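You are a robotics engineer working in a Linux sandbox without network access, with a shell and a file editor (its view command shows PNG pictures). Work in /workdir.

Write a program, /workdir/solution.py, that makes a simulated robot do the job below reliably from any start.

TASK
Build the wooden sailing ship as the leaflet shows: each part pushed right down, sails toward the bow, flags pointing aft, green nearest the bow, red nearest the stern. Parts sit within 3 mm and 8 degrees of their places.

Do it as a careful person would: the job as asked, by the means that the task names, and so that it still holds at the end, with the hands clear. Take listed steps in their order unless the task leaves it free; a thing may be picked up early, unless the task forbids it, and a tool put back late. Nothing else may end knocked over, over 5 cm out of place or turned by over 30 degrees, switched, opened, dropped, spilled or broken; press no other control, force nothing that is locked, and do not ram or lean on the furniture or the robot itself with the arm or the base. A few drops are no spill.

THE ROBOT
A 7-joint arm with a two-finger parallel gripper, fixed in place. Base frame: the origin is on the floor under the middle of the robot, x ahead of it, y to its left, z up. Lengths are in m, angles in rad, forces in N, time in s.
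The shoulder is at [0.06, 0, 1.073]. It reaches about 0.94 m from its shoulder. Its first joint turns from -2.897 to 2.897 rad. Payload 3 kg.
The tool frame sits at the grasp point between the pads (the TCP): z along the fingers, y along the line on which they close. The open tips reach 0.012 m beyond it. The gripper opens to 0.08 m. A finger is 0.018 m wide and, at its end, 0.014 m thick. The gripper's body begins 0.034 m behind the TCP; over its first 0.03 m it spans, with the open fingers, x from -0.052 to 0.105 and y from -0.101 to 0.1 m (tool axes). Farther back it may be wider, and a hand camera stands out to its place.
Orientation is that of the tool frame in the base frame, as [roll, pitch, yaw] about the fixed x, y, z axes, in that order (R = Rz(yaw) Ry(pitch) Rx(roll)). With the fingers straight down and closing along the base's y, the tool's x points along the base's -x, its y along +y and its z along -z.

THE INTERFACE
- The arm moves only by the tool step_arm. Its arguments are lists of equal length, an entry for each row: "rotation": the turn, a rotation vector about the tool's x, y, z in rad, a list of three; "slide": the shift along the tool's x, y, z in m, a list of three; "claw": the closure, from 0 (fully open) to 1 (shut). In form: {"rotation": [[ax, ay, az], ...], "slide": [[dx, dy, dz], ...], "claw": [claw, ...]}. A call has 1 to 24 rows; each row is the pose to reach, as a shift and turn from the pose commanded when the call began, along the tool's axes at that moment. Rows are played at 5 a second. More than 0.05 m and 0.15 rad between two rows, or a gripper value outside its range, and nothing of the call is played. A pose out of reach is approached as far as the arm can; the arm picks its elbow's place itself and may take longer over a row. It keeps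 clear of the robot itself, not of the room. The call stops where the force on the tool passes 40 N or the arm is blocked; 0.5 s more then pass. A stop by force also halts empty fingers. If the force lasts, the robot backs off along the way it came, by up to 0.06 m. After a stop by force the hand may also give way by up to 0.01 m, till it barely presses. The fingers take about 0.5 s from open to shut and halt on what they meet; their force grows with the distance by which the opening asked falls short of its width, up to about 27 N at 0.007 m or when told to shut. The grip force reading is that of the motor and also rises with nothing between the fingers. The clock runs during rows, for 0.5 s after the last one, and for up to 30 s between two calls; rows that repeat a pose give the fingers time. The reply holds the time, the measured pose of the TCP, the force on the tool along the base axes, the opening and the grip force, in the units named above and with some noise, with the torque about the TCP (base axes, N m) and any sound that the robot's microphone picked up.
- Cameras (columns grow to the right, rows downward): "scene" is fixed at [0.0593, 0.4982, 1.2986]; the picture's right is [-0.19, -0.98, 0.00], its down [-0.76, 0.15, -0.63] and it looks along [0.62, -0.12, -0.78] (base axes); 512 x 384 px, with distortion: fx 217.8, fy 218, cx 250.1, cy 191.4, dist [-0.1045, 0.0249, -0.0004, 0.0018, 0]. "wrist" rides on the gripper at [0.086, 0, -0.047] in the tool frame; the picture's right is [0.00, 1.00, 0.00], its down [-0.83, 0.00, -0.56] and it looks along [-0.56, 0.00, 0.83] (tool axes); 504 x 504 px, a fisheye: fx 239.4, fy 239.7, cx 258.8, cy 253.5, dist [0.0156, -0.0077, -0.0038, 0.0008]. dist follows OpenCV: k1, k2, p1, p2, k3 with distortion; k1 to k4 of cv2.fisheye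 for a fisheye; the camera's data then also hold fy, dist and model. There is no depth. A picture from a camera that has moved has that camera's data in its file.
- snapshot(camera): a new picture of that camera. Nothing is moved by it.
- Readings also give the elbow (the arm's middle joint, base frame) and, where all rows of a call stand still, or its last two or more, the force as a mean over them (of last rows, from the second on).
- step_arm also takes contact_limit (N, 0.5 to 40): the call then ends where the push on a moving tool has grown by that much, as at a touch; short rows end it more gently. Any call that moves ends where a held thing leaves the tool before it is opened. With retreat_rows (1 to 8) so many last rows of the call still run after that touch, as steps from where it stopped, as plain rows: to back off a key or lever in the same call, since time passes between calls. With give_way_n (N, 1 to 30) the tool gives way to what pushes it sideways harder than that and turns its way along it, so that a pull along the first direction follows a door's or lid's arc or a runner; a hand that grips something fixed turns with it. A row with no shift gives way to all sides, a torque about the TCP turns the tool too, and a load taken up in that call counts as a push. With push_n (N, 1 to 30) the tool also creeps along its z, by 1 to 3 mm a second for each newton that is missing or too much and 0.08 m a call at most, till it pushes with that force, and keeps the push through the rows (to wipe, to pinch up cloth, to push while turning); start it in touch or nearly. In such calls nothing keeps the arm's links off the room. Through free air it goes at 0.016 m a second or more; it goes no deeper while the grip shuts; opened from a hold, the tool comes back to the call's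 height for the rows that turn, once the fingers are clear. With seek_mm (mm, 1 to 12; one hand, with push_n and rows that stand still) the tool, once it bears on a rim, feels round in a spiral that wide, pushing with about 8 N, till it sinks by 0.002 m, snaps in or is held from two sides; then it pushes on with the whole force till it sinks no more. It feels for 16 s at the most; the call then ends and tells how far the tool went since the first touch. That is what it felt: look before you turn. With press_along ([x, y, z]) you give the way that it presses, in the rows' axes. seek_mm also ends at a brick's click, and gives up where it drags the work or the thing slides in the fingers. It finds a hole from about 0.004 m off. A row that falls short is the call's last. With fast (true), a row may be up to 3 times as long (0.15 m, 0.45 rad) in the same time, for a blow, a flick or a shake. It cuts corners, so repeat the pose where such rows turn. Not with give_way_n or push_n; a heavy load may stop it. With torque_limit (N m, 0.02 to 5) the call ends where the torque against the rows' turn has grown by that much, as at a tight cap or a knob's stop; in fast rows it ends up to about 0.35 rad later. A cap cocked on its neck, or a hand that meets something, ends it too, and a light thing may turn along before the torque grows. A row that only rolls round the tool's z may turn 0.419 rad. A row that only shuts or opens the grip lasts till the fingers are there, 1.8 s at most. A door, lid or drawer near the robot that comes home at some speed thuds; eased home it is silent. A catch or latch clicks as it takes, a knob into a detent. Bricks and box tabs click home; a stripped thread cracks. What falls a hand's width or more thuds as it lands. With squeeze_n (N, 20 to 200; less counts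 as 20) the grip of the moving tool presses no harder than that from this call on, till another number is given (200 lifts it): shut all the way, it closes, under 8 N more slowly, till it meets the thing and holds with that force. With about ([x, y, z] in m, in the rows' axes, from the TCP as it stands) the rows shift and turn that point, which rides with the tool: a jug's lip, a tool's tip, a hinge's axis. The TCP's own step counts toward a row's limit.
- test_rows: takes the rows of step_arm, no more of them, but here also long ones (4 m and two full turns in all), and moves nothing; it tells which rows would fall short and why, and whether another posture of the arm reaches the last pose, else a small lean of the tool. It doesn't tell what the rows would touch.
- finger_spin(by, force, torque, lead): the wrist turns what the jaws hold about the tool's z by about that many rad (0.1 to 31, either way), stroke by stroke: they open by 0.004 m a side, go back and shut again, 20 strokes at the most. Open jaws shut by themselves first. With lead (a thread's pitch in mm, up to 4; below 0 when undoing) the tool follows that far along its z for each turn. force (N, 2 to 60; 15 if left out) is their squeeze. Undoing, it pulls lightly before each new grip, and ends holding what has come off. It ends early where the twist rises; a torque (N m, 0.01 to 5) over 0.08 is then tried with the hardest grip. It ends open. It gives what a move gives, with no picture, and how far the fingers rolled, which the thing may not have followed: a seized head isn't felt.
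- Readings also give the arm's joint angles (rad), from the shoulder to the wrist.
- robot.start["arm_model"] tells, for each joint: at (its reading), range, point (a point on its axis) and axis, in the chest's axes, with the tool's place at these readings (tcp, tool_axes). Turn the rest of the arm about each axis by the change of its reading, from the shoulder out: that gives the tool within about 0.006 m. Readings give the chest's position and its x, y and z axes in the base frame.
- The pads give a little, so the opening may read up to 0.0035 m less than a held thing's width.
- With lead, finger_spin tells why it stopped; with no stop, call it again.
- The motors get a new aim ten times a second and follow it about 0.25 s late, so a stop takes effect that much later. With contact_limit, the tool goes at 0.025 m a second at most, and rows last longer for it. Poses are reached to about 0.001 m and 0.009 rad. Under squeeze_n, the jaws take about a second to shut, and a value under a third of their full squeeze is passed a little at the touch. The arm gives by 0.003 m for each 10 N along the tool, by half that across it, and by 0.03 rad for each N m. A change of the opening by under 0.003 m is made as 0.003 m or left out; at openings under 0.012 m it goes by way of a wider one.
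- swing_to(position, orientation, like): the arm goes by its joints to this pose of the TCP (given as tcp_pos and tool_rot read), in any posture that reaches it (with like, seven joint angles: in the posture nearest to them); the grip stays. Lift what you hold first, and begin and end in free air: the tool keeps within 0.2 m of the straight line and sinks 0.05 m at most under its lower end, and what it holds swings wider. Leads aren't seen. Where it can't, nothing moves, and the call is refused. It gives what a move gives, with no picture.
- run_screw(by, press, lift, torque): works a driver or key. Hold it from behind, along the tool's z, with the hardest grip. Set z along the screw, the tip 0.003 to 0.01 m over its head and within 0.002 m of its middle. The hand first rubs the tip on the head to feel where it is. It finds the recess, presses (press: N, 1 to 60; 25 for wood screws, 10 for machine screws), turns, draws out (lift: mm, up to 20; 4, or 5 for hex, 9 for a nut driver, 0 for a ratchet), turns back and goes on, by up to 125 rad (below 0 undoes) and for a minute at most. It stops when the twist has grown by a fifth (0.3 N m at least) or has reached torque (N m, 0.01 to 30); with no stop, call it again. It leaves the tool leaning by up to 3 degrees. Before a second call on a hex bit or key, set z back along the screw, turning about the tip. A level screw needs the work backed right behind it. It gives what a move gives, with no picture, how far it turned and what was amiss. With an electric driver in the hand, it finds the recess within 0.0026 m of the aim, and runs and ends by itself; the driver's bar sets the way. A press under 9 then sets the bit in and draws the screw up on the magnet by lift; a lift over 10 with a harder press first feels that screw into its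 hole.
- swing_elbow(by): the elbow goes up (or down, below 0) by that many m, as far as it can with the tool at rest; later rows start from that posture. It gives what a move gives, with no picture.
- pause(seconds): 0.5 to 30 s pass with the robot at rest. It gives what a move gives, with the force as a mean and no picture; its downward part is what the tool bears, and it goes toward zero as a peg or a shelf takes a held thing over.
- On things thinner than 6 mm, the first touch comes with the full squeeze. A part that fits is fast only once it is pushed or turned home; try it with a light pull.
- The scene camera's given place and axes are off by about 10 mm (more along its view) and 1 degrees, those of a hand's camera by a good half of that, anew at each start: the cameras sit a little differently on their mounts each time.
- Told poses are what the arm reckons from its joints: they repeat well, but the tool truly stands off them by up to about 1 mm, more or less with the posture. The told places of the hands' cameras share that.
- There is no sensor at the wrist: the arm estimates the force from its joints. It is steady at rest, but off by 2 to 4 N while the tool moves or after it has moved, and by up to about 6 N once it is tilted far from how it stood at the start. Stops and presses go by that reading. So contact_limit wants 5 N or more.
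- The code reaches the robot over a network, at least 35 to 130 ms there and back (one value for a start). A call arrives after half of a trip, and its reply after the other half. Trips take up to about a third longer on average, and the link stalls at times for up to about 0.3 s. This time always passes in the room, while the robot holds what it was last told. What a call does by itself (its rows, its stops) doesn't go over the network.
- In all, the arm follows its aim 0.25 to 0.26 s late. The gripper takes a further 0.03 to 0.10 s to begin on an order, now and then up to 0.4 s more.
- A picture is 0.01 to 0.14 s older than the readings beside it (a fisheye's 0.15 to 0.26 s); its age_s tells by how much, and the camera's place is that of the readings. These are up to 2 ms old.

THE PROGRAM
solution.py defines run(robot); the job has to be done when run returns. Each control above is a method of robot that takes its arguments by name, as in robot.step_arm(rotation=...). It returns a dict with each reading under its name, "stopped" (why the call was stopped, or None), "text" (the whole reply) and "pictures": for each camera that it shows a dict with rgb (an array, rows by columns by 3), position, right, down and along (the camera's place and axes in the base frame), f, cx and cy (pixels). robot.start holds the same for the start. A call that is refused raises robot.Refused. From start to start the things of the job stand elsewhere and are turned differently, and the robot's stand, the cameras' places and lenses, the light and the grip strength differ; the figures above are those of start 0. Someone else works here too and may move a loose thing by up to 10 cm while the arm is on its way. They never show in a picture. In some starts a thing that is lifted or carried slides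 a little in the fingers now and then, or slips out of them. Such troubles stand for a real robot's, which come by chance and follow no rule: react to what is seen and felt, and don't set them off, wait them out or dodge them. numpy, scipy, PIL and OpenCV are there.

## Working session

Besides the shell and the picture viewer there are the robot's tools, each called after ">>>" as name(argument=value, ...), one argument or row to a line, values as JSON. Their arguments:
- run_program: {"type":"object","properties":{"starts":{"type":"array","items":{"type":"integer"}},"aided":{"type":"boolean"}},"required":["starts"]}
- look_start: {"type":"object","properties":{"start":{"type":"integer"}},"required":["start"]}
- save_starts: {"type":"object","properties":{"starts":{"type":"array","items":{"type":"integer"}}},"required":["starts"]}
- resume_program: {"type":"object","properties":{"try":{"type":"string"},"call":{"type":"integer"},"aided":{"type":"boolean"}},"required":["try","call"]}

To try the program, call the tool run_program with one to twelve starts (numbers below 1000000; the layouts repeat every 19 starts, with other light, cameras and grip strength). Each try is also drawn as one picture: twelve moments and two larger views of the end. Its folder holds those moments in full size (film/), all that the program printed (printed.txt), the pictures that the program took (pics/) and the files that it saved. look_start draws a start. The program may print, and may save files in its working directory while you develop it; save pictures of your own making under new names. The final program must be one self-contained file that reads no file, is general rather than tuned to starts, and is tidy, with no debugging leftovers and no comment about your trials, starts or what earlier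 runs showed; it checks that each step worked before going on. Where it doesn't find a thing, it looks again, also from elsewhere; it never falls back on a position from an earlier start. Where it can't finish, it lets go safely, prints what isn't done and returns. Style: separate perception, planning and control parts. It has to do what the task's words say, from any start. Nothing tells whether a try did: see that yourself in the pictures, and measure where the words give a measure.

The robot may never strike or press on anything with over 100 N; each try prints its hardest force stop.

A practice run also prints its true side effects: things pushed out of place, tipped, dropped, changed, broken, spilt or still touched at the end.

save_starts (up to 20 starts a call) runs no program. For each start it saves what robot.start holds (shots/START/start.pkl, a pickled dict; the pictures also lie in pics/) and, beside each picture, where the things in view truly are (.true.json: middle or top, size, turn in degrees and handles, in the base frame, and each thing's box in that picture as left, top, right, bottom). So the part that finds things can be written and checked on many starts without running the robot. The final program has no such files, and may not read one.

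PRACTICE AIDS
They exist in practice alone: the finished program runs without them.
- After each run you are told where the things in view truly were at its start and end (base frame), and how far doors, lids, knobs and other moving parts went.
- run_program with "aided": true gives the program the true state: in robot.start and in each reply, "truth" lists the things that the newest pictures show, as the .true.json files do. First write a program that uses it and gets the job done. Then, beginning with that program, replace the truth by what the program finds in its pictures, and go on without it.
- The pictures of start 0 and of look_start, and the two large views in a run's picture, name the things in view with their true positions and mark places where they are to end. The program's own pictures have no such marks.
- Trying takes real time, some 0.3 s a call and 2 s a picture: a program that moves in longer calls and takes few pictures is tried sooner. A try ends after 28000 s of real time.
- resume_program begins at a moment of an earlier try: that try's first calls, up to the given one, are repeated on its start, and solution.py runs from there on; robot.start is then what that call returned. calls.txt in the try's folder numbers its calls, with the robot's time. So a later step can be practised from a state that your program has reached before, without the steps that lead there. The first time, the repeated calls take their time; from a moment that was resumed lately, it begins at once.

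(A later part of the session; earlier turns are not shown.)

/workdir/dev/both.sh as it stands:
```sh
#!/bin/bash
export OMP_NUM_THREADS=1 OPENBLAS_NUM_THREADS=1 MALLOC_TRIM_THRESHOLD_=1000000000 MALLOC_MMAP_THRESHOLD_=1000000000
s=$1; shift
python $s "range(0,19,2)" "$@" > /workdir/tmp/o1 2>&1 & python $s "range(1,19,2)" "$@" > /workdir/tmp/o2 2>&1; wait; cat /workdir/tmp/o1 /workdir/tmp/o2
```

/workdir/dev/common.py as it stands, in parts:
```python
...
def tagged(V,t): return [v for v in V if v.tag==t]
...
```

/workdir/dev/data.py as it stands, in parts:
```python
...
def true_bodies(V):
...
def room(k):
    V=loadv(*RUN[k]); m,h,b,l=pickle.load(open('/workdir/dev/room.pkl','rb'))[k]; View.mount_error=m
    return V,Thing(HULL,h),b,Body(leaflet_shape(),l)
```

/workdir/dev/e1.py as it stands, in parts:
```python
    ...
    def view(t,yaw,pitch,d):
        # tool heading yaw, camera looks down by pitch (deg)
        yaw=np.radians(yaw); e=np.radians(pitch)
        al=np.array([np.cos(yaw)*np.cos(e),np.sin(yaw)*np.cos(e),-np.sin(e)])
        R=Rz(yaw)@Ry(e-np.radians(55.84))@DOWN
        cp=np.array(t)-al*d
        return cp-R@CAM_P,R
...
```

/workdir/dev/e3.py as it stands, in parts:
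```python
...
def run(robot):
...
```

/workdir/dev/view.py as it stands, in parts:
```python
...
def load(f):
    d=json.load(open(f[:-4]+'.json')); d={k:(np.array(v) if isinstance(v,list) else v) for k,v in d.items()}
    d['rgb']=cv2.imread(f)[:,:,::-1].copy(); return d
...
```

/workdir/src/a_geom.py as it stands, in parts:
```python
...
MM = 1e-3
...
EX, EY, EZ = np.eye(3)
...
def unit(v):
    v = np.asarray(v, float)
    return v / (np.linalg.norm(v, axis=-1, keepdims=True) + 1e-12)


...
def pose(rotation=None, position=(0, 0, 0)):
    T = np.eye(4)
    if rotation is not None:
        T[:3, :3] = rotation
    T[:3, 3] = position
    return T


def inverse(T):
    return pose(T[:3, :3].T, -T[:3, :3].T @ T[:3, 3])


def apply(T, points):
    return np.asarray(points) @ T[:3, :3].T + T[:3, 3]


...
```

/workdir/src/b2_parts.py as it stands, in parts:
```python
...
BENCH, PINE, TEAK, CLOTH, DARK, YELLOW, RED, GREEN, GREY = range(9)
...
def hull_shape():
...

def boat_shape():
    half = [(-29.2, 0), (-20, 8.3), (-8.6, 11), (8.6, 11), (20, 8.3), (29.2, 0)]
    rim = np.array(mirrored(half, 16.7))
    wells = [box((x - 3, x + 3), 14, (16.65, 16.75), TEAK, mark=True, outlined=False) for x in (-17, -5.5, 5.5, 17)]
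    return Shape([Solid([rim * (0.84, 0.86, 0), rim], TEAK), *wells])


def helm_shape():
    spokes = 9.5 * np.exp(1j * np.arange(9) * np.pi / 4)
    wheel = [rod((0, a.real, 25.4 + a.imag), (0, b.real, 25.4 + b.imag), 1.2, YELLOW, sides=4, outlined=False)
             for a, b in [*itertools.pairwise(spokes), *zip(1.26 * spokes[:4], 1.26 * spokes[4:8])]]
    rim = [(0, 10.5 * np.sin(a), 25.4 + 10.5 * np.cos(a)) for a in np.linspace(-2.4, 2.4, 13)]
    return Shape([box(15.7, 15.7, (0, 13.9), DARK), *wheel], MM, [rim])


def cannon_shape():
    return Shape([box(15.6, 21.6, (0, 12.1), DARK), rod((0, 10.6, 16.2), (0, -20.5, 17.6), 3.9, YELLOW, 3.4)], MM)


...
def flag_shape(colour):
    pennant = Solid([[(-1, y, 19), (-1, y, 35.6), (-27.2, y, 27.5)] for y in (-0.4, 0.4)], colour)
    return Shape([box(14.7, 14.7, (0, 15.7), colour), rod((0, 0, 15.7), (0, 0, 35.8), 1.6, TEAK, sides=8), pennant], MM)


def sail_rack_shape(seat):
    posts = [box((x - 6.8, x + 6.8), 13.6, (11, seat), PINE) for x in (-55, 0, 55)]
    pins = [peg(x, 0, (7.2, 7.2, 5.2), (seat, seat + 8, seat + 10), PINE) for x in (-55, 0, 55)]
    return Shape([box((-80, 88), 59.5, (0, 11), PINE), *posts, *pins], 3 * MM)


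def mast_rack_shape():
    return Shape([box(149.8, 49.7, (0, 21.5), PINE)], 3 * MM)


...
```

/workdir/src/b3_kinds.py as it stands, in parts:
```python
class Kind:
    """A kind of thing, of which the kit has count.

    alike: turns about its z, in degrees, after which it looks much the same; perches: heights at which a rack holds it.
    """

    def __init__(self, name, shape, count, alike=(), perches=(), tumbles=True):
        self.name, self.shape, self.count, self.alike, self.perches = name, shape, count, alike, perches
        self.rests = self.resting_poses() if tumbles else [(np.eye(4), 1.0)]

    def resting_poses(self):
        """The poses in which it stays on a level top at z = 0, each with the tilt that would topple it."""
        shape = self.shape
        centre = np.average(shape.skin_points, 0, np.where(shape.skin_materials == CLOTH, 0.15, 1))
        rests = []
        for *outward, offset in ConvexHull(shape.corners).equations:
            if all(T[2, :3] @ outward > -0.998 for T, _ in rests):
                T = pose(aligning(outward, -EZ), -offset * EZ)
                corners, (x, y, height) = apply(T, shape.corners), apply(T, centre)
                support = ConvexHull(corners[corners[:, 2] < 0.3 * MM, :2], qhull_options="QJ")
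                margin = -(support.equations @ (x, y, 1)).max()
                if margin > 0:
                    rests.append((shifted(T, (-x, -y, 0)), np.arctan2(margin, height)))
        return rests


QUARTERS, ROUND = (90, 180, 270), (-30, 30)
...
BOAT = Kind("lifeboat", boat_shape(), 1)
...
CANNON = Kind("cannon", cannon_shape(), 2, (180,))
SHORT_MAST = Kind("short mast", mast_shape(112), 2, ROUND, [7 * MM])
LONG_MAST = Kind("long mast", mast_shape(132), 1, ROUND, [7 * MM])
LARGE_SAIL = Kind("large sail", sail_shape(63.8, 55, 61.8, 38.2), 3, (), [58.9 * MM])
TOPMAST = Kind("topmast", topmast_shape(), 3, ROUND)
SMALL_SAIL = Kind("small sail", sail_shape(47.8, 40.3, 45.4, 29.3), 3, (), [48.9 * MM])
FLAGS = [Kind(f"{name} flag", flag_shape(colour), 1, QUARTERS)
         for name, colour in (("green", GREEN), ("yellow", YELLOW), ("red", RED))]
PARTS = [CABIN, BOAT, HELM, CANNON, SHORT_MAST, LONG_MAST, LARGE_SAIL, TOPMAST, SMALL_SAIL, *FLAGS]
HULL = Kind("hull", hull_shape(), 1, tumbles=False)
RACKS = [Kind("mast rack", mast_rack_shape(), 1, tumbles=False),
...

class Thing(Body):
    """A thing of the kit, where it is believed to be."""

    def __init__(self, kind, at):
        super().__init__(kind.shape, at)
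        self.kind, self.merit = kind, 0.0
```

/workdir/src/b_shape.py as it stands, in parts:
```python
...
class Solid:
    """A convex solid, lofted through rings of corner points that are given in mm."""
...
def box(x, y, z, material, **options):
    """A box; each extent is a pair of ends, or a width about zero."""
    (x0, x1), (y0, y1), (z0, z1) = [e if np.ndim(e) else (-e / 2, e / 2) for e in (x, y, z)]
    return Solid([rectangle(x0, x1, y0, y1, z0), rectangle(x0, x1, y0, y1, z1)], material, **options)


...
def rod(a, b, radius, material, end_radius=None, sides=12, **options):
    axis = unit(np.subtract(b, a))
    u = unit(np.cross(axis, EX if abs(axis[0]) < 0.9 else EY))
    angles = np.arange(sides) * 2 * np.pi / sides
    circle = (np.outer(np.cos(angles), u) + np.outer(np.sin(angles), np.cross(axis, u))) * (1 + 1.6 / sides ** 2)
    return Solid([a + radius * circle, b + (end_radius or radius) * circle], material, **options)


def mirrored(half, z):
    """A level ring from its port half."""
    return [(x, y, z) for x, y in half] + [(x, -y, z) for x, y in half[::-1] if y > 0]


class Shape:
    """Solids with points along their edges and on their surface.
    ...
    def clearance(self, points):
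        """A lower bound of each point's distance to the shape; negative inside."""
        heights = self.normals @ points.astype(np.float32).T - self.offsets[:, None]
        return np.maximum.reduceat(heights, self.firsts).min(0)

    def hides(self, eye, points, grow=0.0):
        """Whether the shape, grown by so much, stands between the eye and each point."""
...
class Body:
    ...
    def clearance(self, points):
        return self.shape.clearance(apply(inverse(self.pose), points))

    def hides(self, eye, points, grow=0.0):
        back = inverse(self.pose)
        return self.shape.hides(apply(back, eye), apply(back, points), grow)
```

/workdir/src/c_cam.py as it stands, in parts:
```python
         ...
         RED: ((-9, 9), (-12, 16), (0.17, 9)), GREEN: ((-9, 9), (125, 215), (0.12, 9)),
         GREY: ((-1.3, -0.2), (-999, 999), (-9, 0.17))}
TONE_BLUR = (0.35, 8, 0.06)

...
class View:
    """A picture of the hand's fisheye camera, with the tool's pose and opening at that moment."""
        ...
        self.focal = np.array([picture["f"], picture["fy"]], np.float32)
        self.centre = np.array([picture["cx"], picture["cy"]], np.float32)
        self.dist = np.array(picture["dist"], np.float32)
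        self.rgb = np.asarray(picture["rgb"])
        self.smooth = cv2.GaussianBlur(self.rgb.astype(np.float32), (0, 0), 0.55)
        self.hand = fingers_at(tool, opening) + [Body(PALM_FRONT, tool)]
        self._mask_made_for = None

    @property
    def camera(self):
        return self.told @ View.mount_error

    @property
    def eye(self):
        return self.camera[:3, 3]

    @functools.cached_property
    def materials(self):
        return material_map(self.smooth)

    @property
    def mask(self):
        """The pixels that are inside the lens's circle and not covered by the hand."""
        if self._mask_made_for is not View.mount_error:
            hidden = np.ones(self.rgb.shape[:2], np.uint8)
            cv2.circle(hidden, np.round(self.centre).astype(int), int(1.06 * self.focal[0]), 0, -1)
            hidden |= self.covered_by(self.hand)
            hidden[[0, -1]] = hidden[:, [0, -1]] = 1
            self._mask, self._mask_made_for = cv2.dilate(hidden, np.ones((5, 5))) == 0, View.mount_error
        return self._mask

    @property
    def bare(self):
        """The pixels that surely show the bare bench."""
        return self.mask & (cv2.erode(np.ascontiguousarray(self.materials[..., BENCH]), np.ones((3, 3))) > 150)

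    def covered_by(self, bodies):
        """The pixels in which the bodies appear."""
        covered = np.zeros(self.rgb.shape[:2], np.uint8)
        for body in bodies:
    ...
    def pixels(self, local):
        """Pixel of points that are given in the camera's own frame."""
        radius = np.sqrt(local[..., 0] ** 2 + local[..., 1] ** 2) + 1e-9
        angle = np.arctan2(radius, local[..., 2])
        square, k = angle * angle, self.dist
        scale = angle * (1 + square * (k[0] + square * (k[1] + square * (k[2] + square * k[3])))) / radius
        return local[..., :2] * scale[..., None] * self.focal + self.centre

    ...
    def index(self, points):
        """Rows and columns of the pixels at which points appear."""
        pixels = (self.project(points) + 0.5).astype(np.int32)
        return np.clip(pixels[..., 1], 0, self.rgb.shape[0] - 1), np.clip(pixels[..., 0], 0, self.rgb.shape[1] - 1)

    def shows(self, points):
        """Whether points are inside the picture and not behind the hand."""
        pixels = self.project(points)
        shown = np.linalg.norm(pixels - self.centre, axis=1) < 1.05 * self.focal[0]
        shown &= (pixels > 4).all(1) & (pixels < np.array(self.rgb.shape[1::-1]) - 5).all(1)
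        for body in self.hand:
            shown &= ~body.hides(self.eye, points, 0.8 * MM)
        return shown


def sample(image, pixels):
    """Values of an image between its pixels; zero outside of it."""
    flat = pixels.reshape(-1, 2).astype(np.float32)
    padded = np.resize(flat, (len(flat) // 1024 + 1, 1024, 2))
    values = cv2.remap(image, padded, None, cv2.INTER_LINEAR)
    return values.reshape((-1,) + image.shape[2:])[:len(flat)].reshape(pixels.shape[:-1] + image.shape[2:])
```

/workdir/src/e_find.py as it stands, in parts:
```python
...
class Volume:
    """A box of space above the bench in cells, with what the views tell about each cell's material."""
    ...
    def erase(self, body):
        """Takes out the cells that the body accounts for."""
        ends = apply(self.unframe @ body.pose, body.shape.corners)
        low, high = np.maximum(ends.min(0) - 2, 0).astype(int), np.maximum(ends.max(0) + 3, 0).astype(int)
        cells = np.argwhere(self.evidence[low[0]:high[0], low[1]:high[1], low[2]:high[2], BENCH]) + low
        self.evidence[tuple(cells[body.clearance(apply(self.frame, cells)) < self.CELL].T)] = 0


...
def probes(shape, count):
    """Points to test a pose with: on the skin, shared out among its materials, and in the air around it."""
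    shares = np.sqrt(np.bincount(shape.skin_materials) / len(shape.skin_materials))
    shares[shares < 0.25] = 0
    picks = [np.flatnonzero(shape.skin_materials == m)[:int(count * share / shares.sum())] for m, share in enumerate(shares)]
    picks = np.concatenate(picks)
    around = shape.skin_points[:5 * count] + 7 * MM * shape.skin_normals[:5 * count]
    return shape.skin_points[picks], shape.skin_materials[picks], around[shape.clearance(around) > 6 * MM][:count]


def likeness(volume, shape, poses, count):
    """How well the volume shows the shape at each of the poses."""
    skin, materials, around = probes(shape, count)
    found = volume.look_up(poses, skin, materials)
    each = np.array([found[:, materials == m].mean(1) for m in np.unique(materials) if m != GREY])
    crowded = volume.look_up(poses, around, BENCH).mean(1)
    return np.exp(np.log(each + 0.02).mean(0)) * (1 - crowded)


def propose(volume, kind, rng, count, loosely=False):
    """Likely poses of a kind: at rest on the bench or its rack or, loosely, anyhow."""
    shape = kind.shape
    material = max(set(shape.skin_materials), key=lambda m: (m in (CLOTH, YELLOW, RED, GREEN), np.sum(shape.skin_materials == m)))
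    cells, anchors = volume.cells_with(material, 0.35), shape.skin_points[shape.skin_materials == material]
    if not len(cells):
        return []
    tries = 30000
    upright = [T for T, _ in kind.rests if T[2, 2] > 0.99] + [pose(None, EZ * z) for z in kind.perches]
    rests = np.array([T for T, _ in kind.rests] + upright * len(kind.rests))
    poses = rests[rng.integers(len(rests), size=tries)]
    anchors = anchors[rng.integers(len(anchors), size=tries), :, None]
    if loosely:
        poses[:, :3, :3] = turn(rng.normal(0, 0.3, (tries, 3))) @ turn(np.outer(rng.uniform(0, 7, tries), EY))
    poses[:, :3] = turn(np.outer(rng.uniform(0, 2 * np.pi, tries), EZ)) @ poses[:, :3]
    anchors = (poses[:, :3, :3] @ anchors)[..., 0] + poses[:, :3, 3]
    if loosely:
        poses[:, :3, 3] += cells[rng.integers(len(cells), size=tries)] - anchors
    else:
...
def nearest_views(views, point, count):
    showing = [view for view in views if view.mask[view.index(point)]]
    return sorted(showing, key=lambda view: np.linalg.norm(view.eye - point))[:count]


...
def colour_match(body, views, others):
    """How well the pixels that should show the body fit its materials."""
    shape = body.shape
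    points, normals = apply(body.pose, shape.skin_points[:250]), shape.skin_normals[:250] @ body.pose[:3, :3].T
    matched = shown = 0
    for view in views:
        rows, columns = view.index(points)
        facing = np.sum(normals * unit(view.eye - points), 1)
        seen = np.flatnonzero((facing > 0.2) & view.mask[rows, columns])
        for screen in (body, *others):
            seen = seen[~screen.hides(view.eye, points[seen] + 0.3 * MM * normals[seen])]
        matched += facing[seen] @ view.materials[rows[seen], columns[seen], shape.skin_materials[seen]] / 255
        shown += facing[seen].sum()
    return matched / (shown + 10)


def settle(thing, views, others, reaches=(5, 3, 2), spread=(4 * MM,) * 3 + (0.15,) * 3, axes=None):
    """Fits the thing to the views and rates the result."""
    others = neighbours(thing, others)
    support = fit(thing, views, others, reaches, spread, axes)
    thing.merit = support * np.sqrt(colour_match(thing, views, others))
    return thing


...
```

View /workdir/tmp/a.png

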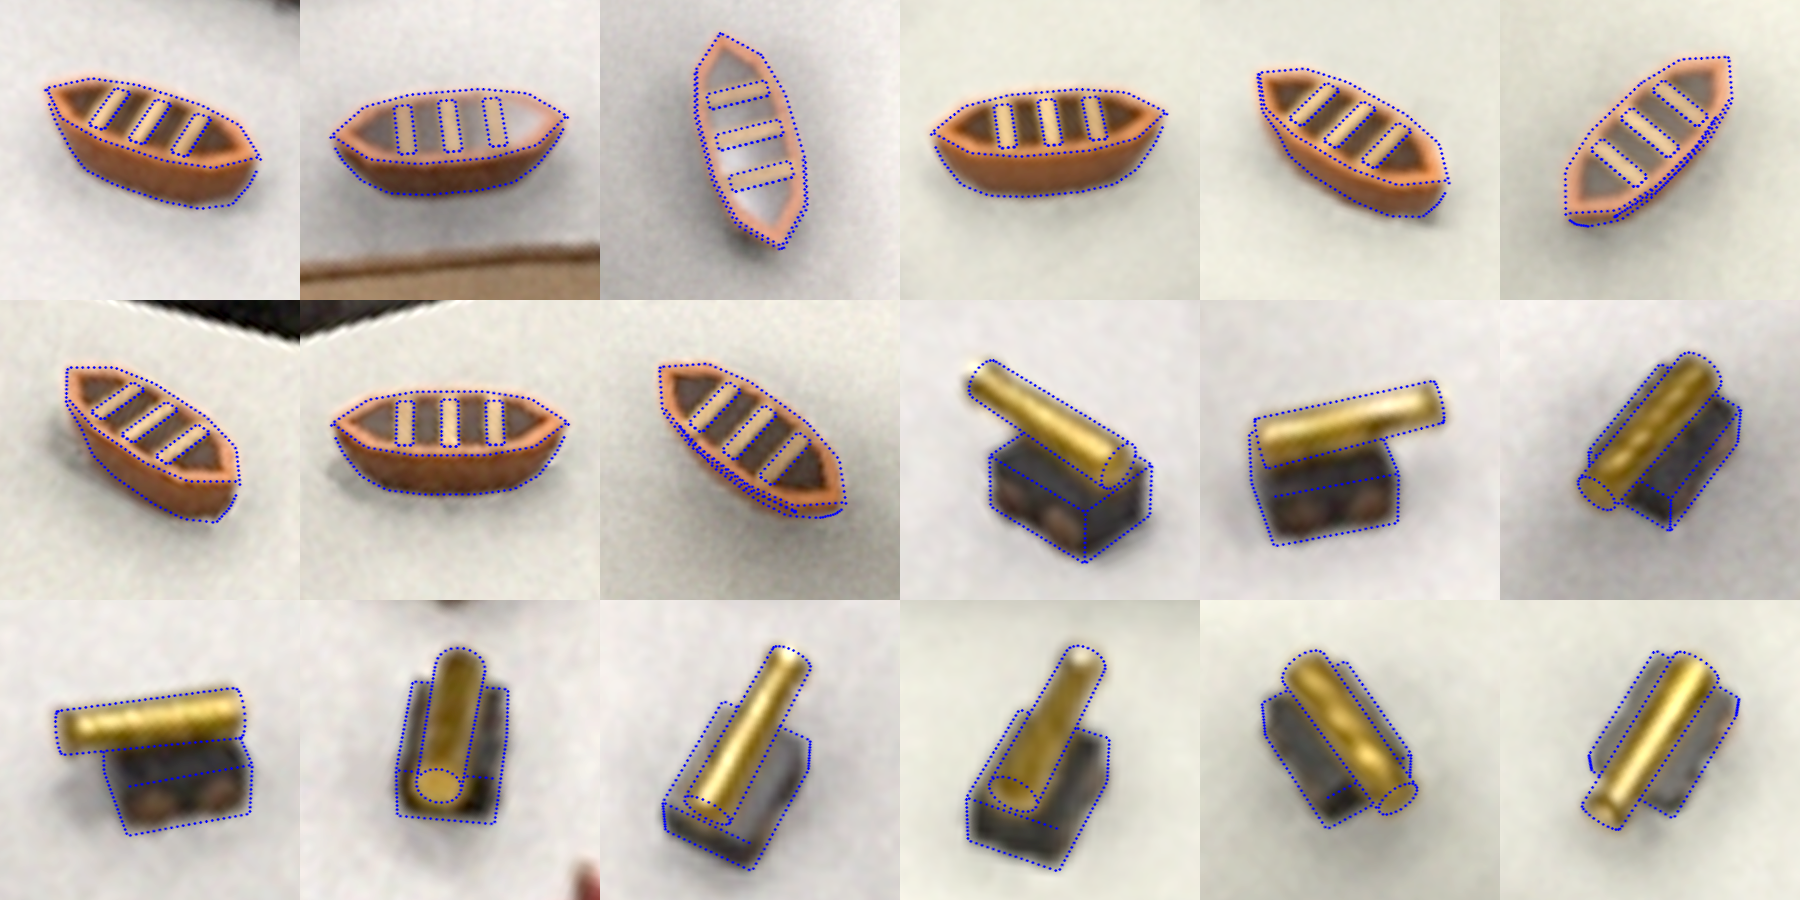

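```bash
cd /workdir && python - <<'E'
s=open('src/b2_parts.py').read()
a=s.index('def boat_shape'); b=s.index('def helm_shape')
s=s[:a]+'''def boat_shape():
    rim = np.array(mirrored([(-29.3, 0), (-20.7, 8.5), (-9, 11.3), (9, 11.3), (20.7, 8.5), (29.3, 0)], 17))
    well = rim * (0.84, 0.72, 1)
    thwarts = [box((x - 2.1, x + 2.1), 15.4, (17, 17.4), PINE, mark=True) for x in (-11, 0, 11)]
    return Shape([Solid([rim * (0.8, 0.58, 0), rim - 1.5 * EZ, rim * (0.98, 0.95, 1)], TEAK),
                  Solid([well - 0.05 * EZ, well + 0.05 * EZ], GREY, mark=True, outlined=False), *thwarts])


'''+s[b:]
s=s.replace("box(15.6, 21.6, (0, 12.1), DARK), rod((0, 10.6, 16.2), (0, -20.5, 17.6), 3.9, YELLOW, 3.4)","box(16.2, 21.5, (0, 11.6), DARK), rod((0, 10.4, 15.7), (0, -20, 17.8), 4.1, YELLOW, 3.5)")
open('src/b2_parts.py','w').write(s)

s=open('src/b3_kinds.py').read()
s=s.replace('''    alike: turns about its z, in degrees, after which it looks much the same; perches: heights at which a rack holds it.
''','''    alike: turns about its z, in degrees, after which it looks much the same.
    slots: for a rack, the kinds that it holds and their places in mm.
''').replace("alike=(), perches=(), tumbles=True","alike=(), slots=None").replace("self.alike, self.perches = name, shape, count, alike, perches","self.alike, self.slots = name, shape, count, alike, slots")
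s=s.replace("self.resting_poses() if tumbles else","self.resting_poses() if slots is None else")
s=s.replace(", ROUND, [7 * MM])",", ROUND)").replace(", (), [58.9 * MM])",")").replace(", (), [48.9 * MM])",")")
a=s.index('HULL = Kind'); b=s.index('class Thing')
s=s[:a]+'''HULL = Kind("hull", hull_shape(), 1, slots=[])
RACKS = [Kind("mast rack", mast_rack_shape(), 1, slots=[(k, (x, 0, 7)) for k in (SHORT_MAST, LONG_MAST) for x in (-50, 0, 50)]),
         *(Kind(f"rack of the {k.name}s", sail_rack_shape(seat), 1, (180,), [(k, (x, 0, seat)) for x in (-55, 0, 55)])
           for k, seat in ((LARGE_SAIL, 58.9), (SMALL_SAIL, 48.9)))]


'''+s[b:]
open('src/b3_kinds.py','w').write(s)

s=open('src/c_cam.py').read()
s=s.replace(''',
         GREY: ((-1.3, -0.2), (-999, 999), (-9, 0.17))}''','}')
open('src/c_cam.py','w').write(s)

s=open('src/e_find.py').read()
s=s.replace('''    shares[shares < 0.25] = 0
''','''    shares[(shares < 0.25) | (np.arange(len(shares)) == GREY)] = 0
''').replace("    return shape.skin_points[picks], shape.skin_materials[picks], around[shape.clearance(around) > 6 * MM][:count]",
"    under = shape.skin_points[picks] - MM * shape.skin_normals[picks]\n    return under, shape.skin_materials[picks], around[shape.clearance(around) > 6 * MM][:count]")
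s=s.replace(" for m in np.unique(materials) if m != GREY])"," for m in np.unique(materials)])")
s=s.replace("    upright = [T for T, _ in kind.rests if T[2, 2] > 0.99] + [pose(None, EZ * z) for z in kind.perches]\n    rests = np.array([T for T, _ in kind.rests] + upright * len(kind.rests))\n    poses = rests[rng.integers(len(rests), size=tries)]",
"    odds = np.array([margin * (len(kind.rests) if T[2, 2] > 0.99 else 1) + 0.1 for T, margin in kind.rests])\n    poses = rng.choice([T for T, _ in kind.rests], tries, p=odds / odds.sum())")
s=s.replace("(facing > 0.2) & view.mask[rows, columns])","(facing > 0.2) & view.mask[rows, columns] & (shape.skin_materials[:250] != GREY))")
s=s.replace("key=lambda m: (m in (CLOTH, YELLOW, RED, GREEN), np.sum(shape.skin_materials == m)))","key=lambda m: (m >= CLOTH and m != DARK, np.sum(shape.skin_materials == m)))").replace("material = max(set(shape.skin_materials),","material = max(set(shape.skin_materials) - {GREY},")
open('src/e_find.py','w').write(s)
E
cat >> dev/data.py <<'E'
KN={x.name:x for x in RACKS+PARTS}
def volume_of(k,V,h,b,L,fresh=False):
    f=f'/workdir/tmp/vol_{k}.npz'; x=apply(inverse(b),h.pose[:3,3])[0]; c=b@pose(None,(x-0.62,-0.03,0)); S=tagged(V,'survey')+tagged(V,'calib')
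    if os.path.exists(f) and not fresh:
        vol=Volume.__new__(Volume); d=np.load(f); vol.evidence=d['e']; vol.frame=d['f']; vol.unframe=np.linalg.inv(vol.frame); vol.counts=np.array(vol.evidence.shape[:3])
    else:
        vol=Volume(c,(1.24,0.62,0.15),S,[h]); vol.erase(h); vol.erase(L); np.savez_compressed(f,e=vol.evidence,f=vol.frame)
    return vol
def found(k): return [Thing(KN[n],p) for n,p,m in pickle.load(open(f'/workdir/tmp/found_{k}.pkl','rb'))]
E
cat > tmp/t2.py <<'E'
import sys; sys.path.insert(0,'dev')
from data import *
for k in eval(sys.argv[1]):
    V,h,b,L=room(k); vol=volume_of(k,V,h,b,L,True); F=found(k); rng=np.random.default_rng(0); out=[]
    for B in true_bodies(V):
        if all(np.linalg.norm(B.middle-f.middle)>0.008 for f in F): F.append(Thing([x for x in PARTS if x.name in B.name][0],B.pose))
    for kind in RACKS+[BOAT,LARGE_SAIL,SMALL_SAIL,CANNON,FLAGS[2]]:
        P=propose(vol,kind,rng,2+2*kind.count)
        for f in F:
            if f.kind is kind and f.pose[2,3]<0.78:
                d=[np.linalg.norm(apply(p,kind.shape.corners)-apply(f.pose,kind.shape.corners),axis=1).mean() if kind.count>1 else np.linalg.norm(apply(p,kind.shape.middle)-f.middle) for p,s in P]; i=np.argmin(d)
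                if d[i]>0.005 or i>1: out.append('%s true %.2f best %.2f (#%d %.2f d=%.0f)'%(kind.name[-12:],likeness(vol,kind.shape,f.pose[None],200)[0],P[0][1],i,P[i][1],d[i]*1e3))
    print(k,'; '.join(out),flush=True)
E
time dev/both.sh tmp/t2.py
```

```text
0  large sails true 0.33 best 0.47 (#2 0.42 d=195); lifeboat true 0.28 best 0.62 (#1 0.61 d=78); small sail true 0.43 best 0.27 (#2 0.26 d=19)
2  large sails true 0.25 best 0.47 (#3 0.43 d=171); lifeboat true 0.28 best 0.64 (#3 0.61 d=212); small sail true 0.31 best 0.50 (#3 0.33 d=4)
4 mast rack true 0.67 best 0.68 (#3 0.68 d=1);  large sails true 0.28 best 0.45 (#2 0.41 d=160);  small sails true 0.42 best 0.43 (#0 0.43 d=10)
6  small sails true 0.35 best 0.46 (#2 0.42 d=655)
8 mast rack true 0.65 best 0.69 (#3 0.68 d=1);  large sails true 0.31 best 0.42 (#3 0.38 d=198);  small sails true 0.39 best 0.41 (#3 0.37 d=22); lifeboat true 0.65 best 0.59 (#1 0.55 d=264); cannon true 0.03 best 0.66 (#3 0.48 d=162)
10  large sails true 0.46 best 0.52 (#3 0.47 d=14); large sail true 0.37 best 0.41 (#7 0.31 d=510); small sail true 0.34 best 0.46 (#2 0.37 d=4)
12  large sails true 0.41 best 0.49 (#1 0.46 d=231); lifeboat true 0.39 best 0.64 (#2 0.62 d=184); lifeboat true 0.58 best 0.64 (#2 0.62 d=123); small sail true 0.29 best 0.44 (#6 0.33 d=12)
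14  large sails true 0.37 best 0.47 (#1 0.43 d=278);  small sails true 0.39 best 0.48 (#3 0.40 d=652); small sail true 0.36 best 0.30 (#7 0.26 d=59)
16  large sails true 0.37 best 0.43 (#1 0.40 d=69);  small sails true 0.34 best 0.41 (#3 0.39 d=637); lifeboat true 0.54 best 0.65 (#2 0.61 d=1); large sail true 0.39 best 0.36 (#1 0.35 d=12); small sail true 0.07 best 0.32 (#3 0.27 d=45); red flag true 0.13 best 0.22 (#1 0.20 d=33)
18 mast rack true 0.71 best 0.71 (#3 0.69 d=3);  large sails true 0.37 best 0.47 (#2 0.44 d=183); large sail true 0.45 best 0.38 (#6 0.28 d=11)
1  large sails true 0.34 best 0.48 (#0 0.48 d=215);  small sails true 0.42 best 0.46 (#1 0.43 d=12)
3  large sails true 0.40 best 0.49 (#2 0.43 d=132); small sail true 0.33 best 0.37 (#2 0.33 d=11)
5  large sails true 0.33 best 0.47 (#3 0.45 d=187); lifeboat true 0.54 best 0.61 (#3 0.60 d=266); small sail true 0.36 best 0.51 (#2 0.34 d=4)
7  large sails true 0.37 best 0.47 (#2 0.42 d=164); small sail true 0.33 best 0.57 (#2 0.40 d=208)
9  large sails true 0.47 best 0.52 (#2 0.48 d=1); large sail true 0.35 best 0.38 (#2 0.35 d=12); large sail true 0.03 best 0.38 (#7 0.33 d=107); small sail true 0.34 best 0.35 (#0 0.35 d=13); small sail true 0.38 best 0.35 (#5 0.31 d=159)
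11  large sails true 0.36 best 0.49 (#2 0.45 d=174); lifeboat true 0.55 best 0.66 (#1 0.64 d=261); large sail true 0.46 best 0.38 (#6 0.31 d=172); small sail true 0.34 best 0.37 (#3 0.34 d=3); small sail true 0.33 best 0.37 (#2 0.35 d=3); red flag true 0.13 best 0.24 (#3 0.19 d=567)
13 small sail true 0.30 best 0.35 (#4 0.31 d=2)
15  large sails true 0.38 best 0.49 (#3 0.41 d=261); small sail true 0.34 best 0.55 (#6 0.37 d=2)
17  large sails true 0.40 best 0.47 (#3 0.41 d=1); large sail true 0.41 best 0.39 (#1 0.36 d=14)
real	2m26.398s
user	4m11.919s
sys	0m18.805s
```

```bash
cd /workdir && python - <<'E'
s=open('src/e_find.py').read()
s=s.replace('''    around = shape.skin_points[:5 * count] + 7 * MM * shape.skin_normals[:5 * count]
''','''    outward = unit(shape.edge_left + shape.edge_right + 0.3 * unit(shape.edge_points - shape.middle))
    around = np.random.default_rng(0).permutation(shape.edge_points + 7 * MM * outward)
''').replace("shape.clearance(around) > 6 * MM][:count]","shape.clearance(around) > 4 * MM][:count]")
s=s.replace("* (1 - crowded)\n","* (1 - crowded) ** 1.5\n")
open('src/e_find.py','w').write(s)
s=open('src/b2_parts.py').read()
s=s.replace("rod((0, 0, 15.7), (0, 0, 35.8), 1.6, TEAK, sides=8)","rod((0, 0, 15.7), (0, 0, 35.8), 1.6, GREY, sides=8)")
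open('src/b2_parts.py','w').write(s)
E
cat > tmp/t2.py <<'E'
import sys; sys.path.insert(0,'dev')
from data import *
for k in eval(sys.argv[1]):
    V,h,b,L=room(k); vol=volume_of(k,V,h,b,L); F=found(k); rng=np.random.default_rng(0); out=[]
    for B in true_bodies(V):
        if all(np.linalg.norm(B.middle-f.middle)>0.008 for f in F): F.append(Thing([x for x in PARTS if x.name in B.name][0],B.pose))
    for f in F:
        if f.pose[2,3]>0.78 or 'mast' in f.kind.name or f.kind is CABIN: vol.erase(f)
    for kind in RACKS[1:]+[LARGE_SAIL,SMALL_SAIL,BOAT,CANNON,FLAGS[2]]:
        P=propose(vol,kind,rng,2+2*kind.count)
        for f in F:
            if f.kind is kind and f.pose[2,3]<0.78:
                d=[np.linalg.norm(apply(p,kind.shape.corners)-apply(f.pose,kind.shape.corners),axis=1).mean() if kind.count>1 else np.linalg.norm(apply(p,kind.shape.middle)-f.middle) for p,s in P]; i=np.argmin(d)
                if d[i]>0.005: out.append('%s true %.2f best %.2f (#%d %.2f d=%.0f)'%(kind.name[-12:],likeness(vol,kind.shape,f.pose[None],200)[0],P[0][1],i,P[i][1],d[i]*1e3))
        for f in F:
            if f.kind is kind: vol.erase(f)
    print(k,'; '.join(out),flush=True)
E
time dev/both.sh tmp/t2.py
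```

```text
0 small sail true 0.66 best 0.40 (#1 0.37 d=14); lifeboat true 0.29 best 0.48 (#3 0.39 d=680)
2  large sails true 0.40 best 0.53 (#2 0.43 d=632); small sail true 0.20 best 0.44 (#5 0.26 d=300)
4 
6 
8  small sails true 0.43 best 0.47 (#0 0.47 d=10); cannon true 0.03 best 0.66 (#3 0.46 d=163)
10 large sail true 0.55 best 0.48 (#3 0.45 d=10)
12 small sail true 0.40 best 0.56 (#2 0.41 d=7); lifeboat true 0.27 best 0.55 (#3 0.45 d=18)
14 small sail true 0.49 best 0.39 (#4 0.37 d=66)
16 small sail true 0.10 best 0.40 (#3 0.37 d=29)
18  large sails true 0.35 best 0.54 (#3 0.41 d=639); large sail true 0.48 best 0.40 (#2 0.32 d=87)
1 
3  large sails true 0.41 best 0.59 (#3 0.43 d=608)
5  large sails true 0.35 best 0.56 (#3 0.44 d=614)
7 small sail true 0.40 best 0.67 (#3 0.40 d=66)
9 large sail true 0.07 best 0.60 (#6 0.39 d=121); small sail true 0.53 best 0.56 (#0 0.56 d=191)
11  large sails true 0.35 best 0.60 (#2 0.47 d=697); large sail true 0.58 best 0.48 (#7 0.36 d=87); red flag true 0.77 best 0.75 (#3 0.66 d=13)
13 
15 large sail true 0.61 best 0.46 (#1 0.44 d=7)
17 
real	0m39.415s
user	1m7.463s
sys	0m5.776s
```

```bash
cd /workdir && python - <<'E'
s=open('src/c_cam.py').read()
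a=s.index('    def shows'); b=s.index('def sample')
s=s[:a]+'''    def shows(self, points):
        """Whether points are inside the picture and not behind the hand."""
        at = self.index(points)
        shown = self.mask[at]
        close = np.flatnonzero(~shown & self.lens[at] & (np.linalg.norm(points - self.eye, axis=1) < 0.16))
        for body in self.hand if len(close) else ():
            close = close[~body.hides(self.eye, points[close], 0.8 * MM)]
        shown[close] = True
        return shown


'''+s[b:]
a=s.index('    @property\n    def mask'); b=s.index('    @property\n    def bare')
s=s[:a]+'''    @functools.cached_property
    def lens(self):
        """The pixels inside the lens's circle."""
        inside = np.zeros(self.rgb.shape[:2], np.uint8)
        cv2.circle(inside, np.round(self.centre).astype(int), int(1.05 * self.focal[0]), 1, -1)
        return np.pad(inside[4:-4, 4:-4], 4) > 0

    @property
    def mask(self):
        """The pixels that show the room rather than the hand."""
        if self._mask_made_for is not View.mount_error:
            hand = cv2.dilate(self.covered_by(self.hand).astype(np.uint8), np.ones((5, 5)))
            self._mask, self._mask_made_for = self.lens & (hand == 0), View.mount_error
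        return self._mask

'''+s[b:]
s=s.replace("        return np.clip(pixels[..., 1], 0, self.rgb.shape[0] - 1), np.clip(pixels[..., 0], 0, self.rgb.shape[1] - 1)",
"        return pixels[..., 1].clip(0, self.rgb.shape[0] - 1), pixels[..., 0].clip(0, self.rgb.shape[1] - 1)")
open('src/c_cam.py','w').write(s)
E
cat > tmp/t2.py <<'E'
import sys; sys.path.insert(0,'dev')
from data import *
import cProfile,pstats
k=10;V,h,b,L=room(k); vol=volume_of(k,V,h,b,L); F=found(k); S=tagged(V,'survey')+tagged(V,'calib'); rng=np.random.default_rng(0)
for v in S: v.materials,v.mask
def f():
    for t in F: settle(t,nearest_views(S,t.middle,6),F+[h],(6,4,3,2))
def g():
    for x in RACKS+PARTS: propose(vol,x,rng,6)
for fn in ('f()','g()'):
    cProfile.run(fn,'tmp/p'); pstats.Stats('tmp/p').sort_stats('tottime').print_stats(9)
E
export OMP_NUM_THREADS=1 OPENBLAS_NUM_THREADS=1; python tmp/t2.py | grep -v '^$' | cut -c1-150
```

```text
Fri Dec 25 15:14:18 2026    tmp/p
         399992 function calls in 3.802 seconds
   Ordered by: internal time
   List reduced from 150 to 9 due to restriction <9>
   ncalls  tottime  percall  cumtime  percall filename:lineno(function)
     2880    0.445    0.000    0.918    0.000 <string>:130(hides)
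    21552    0.373    0.000    0.373    0.000 {method 'reduce' of 'numpy.ufunc' objects}
    15384    0.322    0.000    0.327    0.000 <string>:45(apply)
     3700    0.304    0.000    0.304    0.000 <string>:93(pixels)
      480    0.273    0.001    2.487    0.005 <string>:25(__init__)
     1560    0.224    0.000    0.707    0.000 <string>:46(terms)
     2824    0.196    0.000    0.196    0.000 {method 'reduceat' of 'numpy.ufunc' objects}
     1440    0.169    0.000    0.169    0.000 {remap}
      480    0.165    0.000    1.434    0.003 <string>:5(visible_edges)
Fri Dec 25 15:14:26 2026    tmp/p
         86963 function calls in 7.852 seconds
   Ordered by: internal time
   List reduced from 115 to 9 due to restriction <9>
   ncalls  tottime  percall  cumtime  percall filename:lineno(function)
      180    4.323    0.024    5.700    0.032 <string>:44(look_up)
       90    0.457    0.005    0.920    0.010 <string>:117(distinct)
       15    0.386    0.026    7.852    0.523 <string>:82(propose)
    10319    0.382    0.000    0.382    0.000 {method 'reduce' of 'numpy.ufunc' objects}
      279    0.253    0.001    0.253    0.001 {method 'nonzero' of 'numpy.ndarray' objects}
      600    0.184    0.000    0.184    0.000 {method 'astype' of 'numpy.ndarray' objects}
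       15    0.132    0.009    0.433    0.029 <string>:40(cells_with)
       90    0.101    0.001    5.939    0.066 <string>:73(likeness)
```

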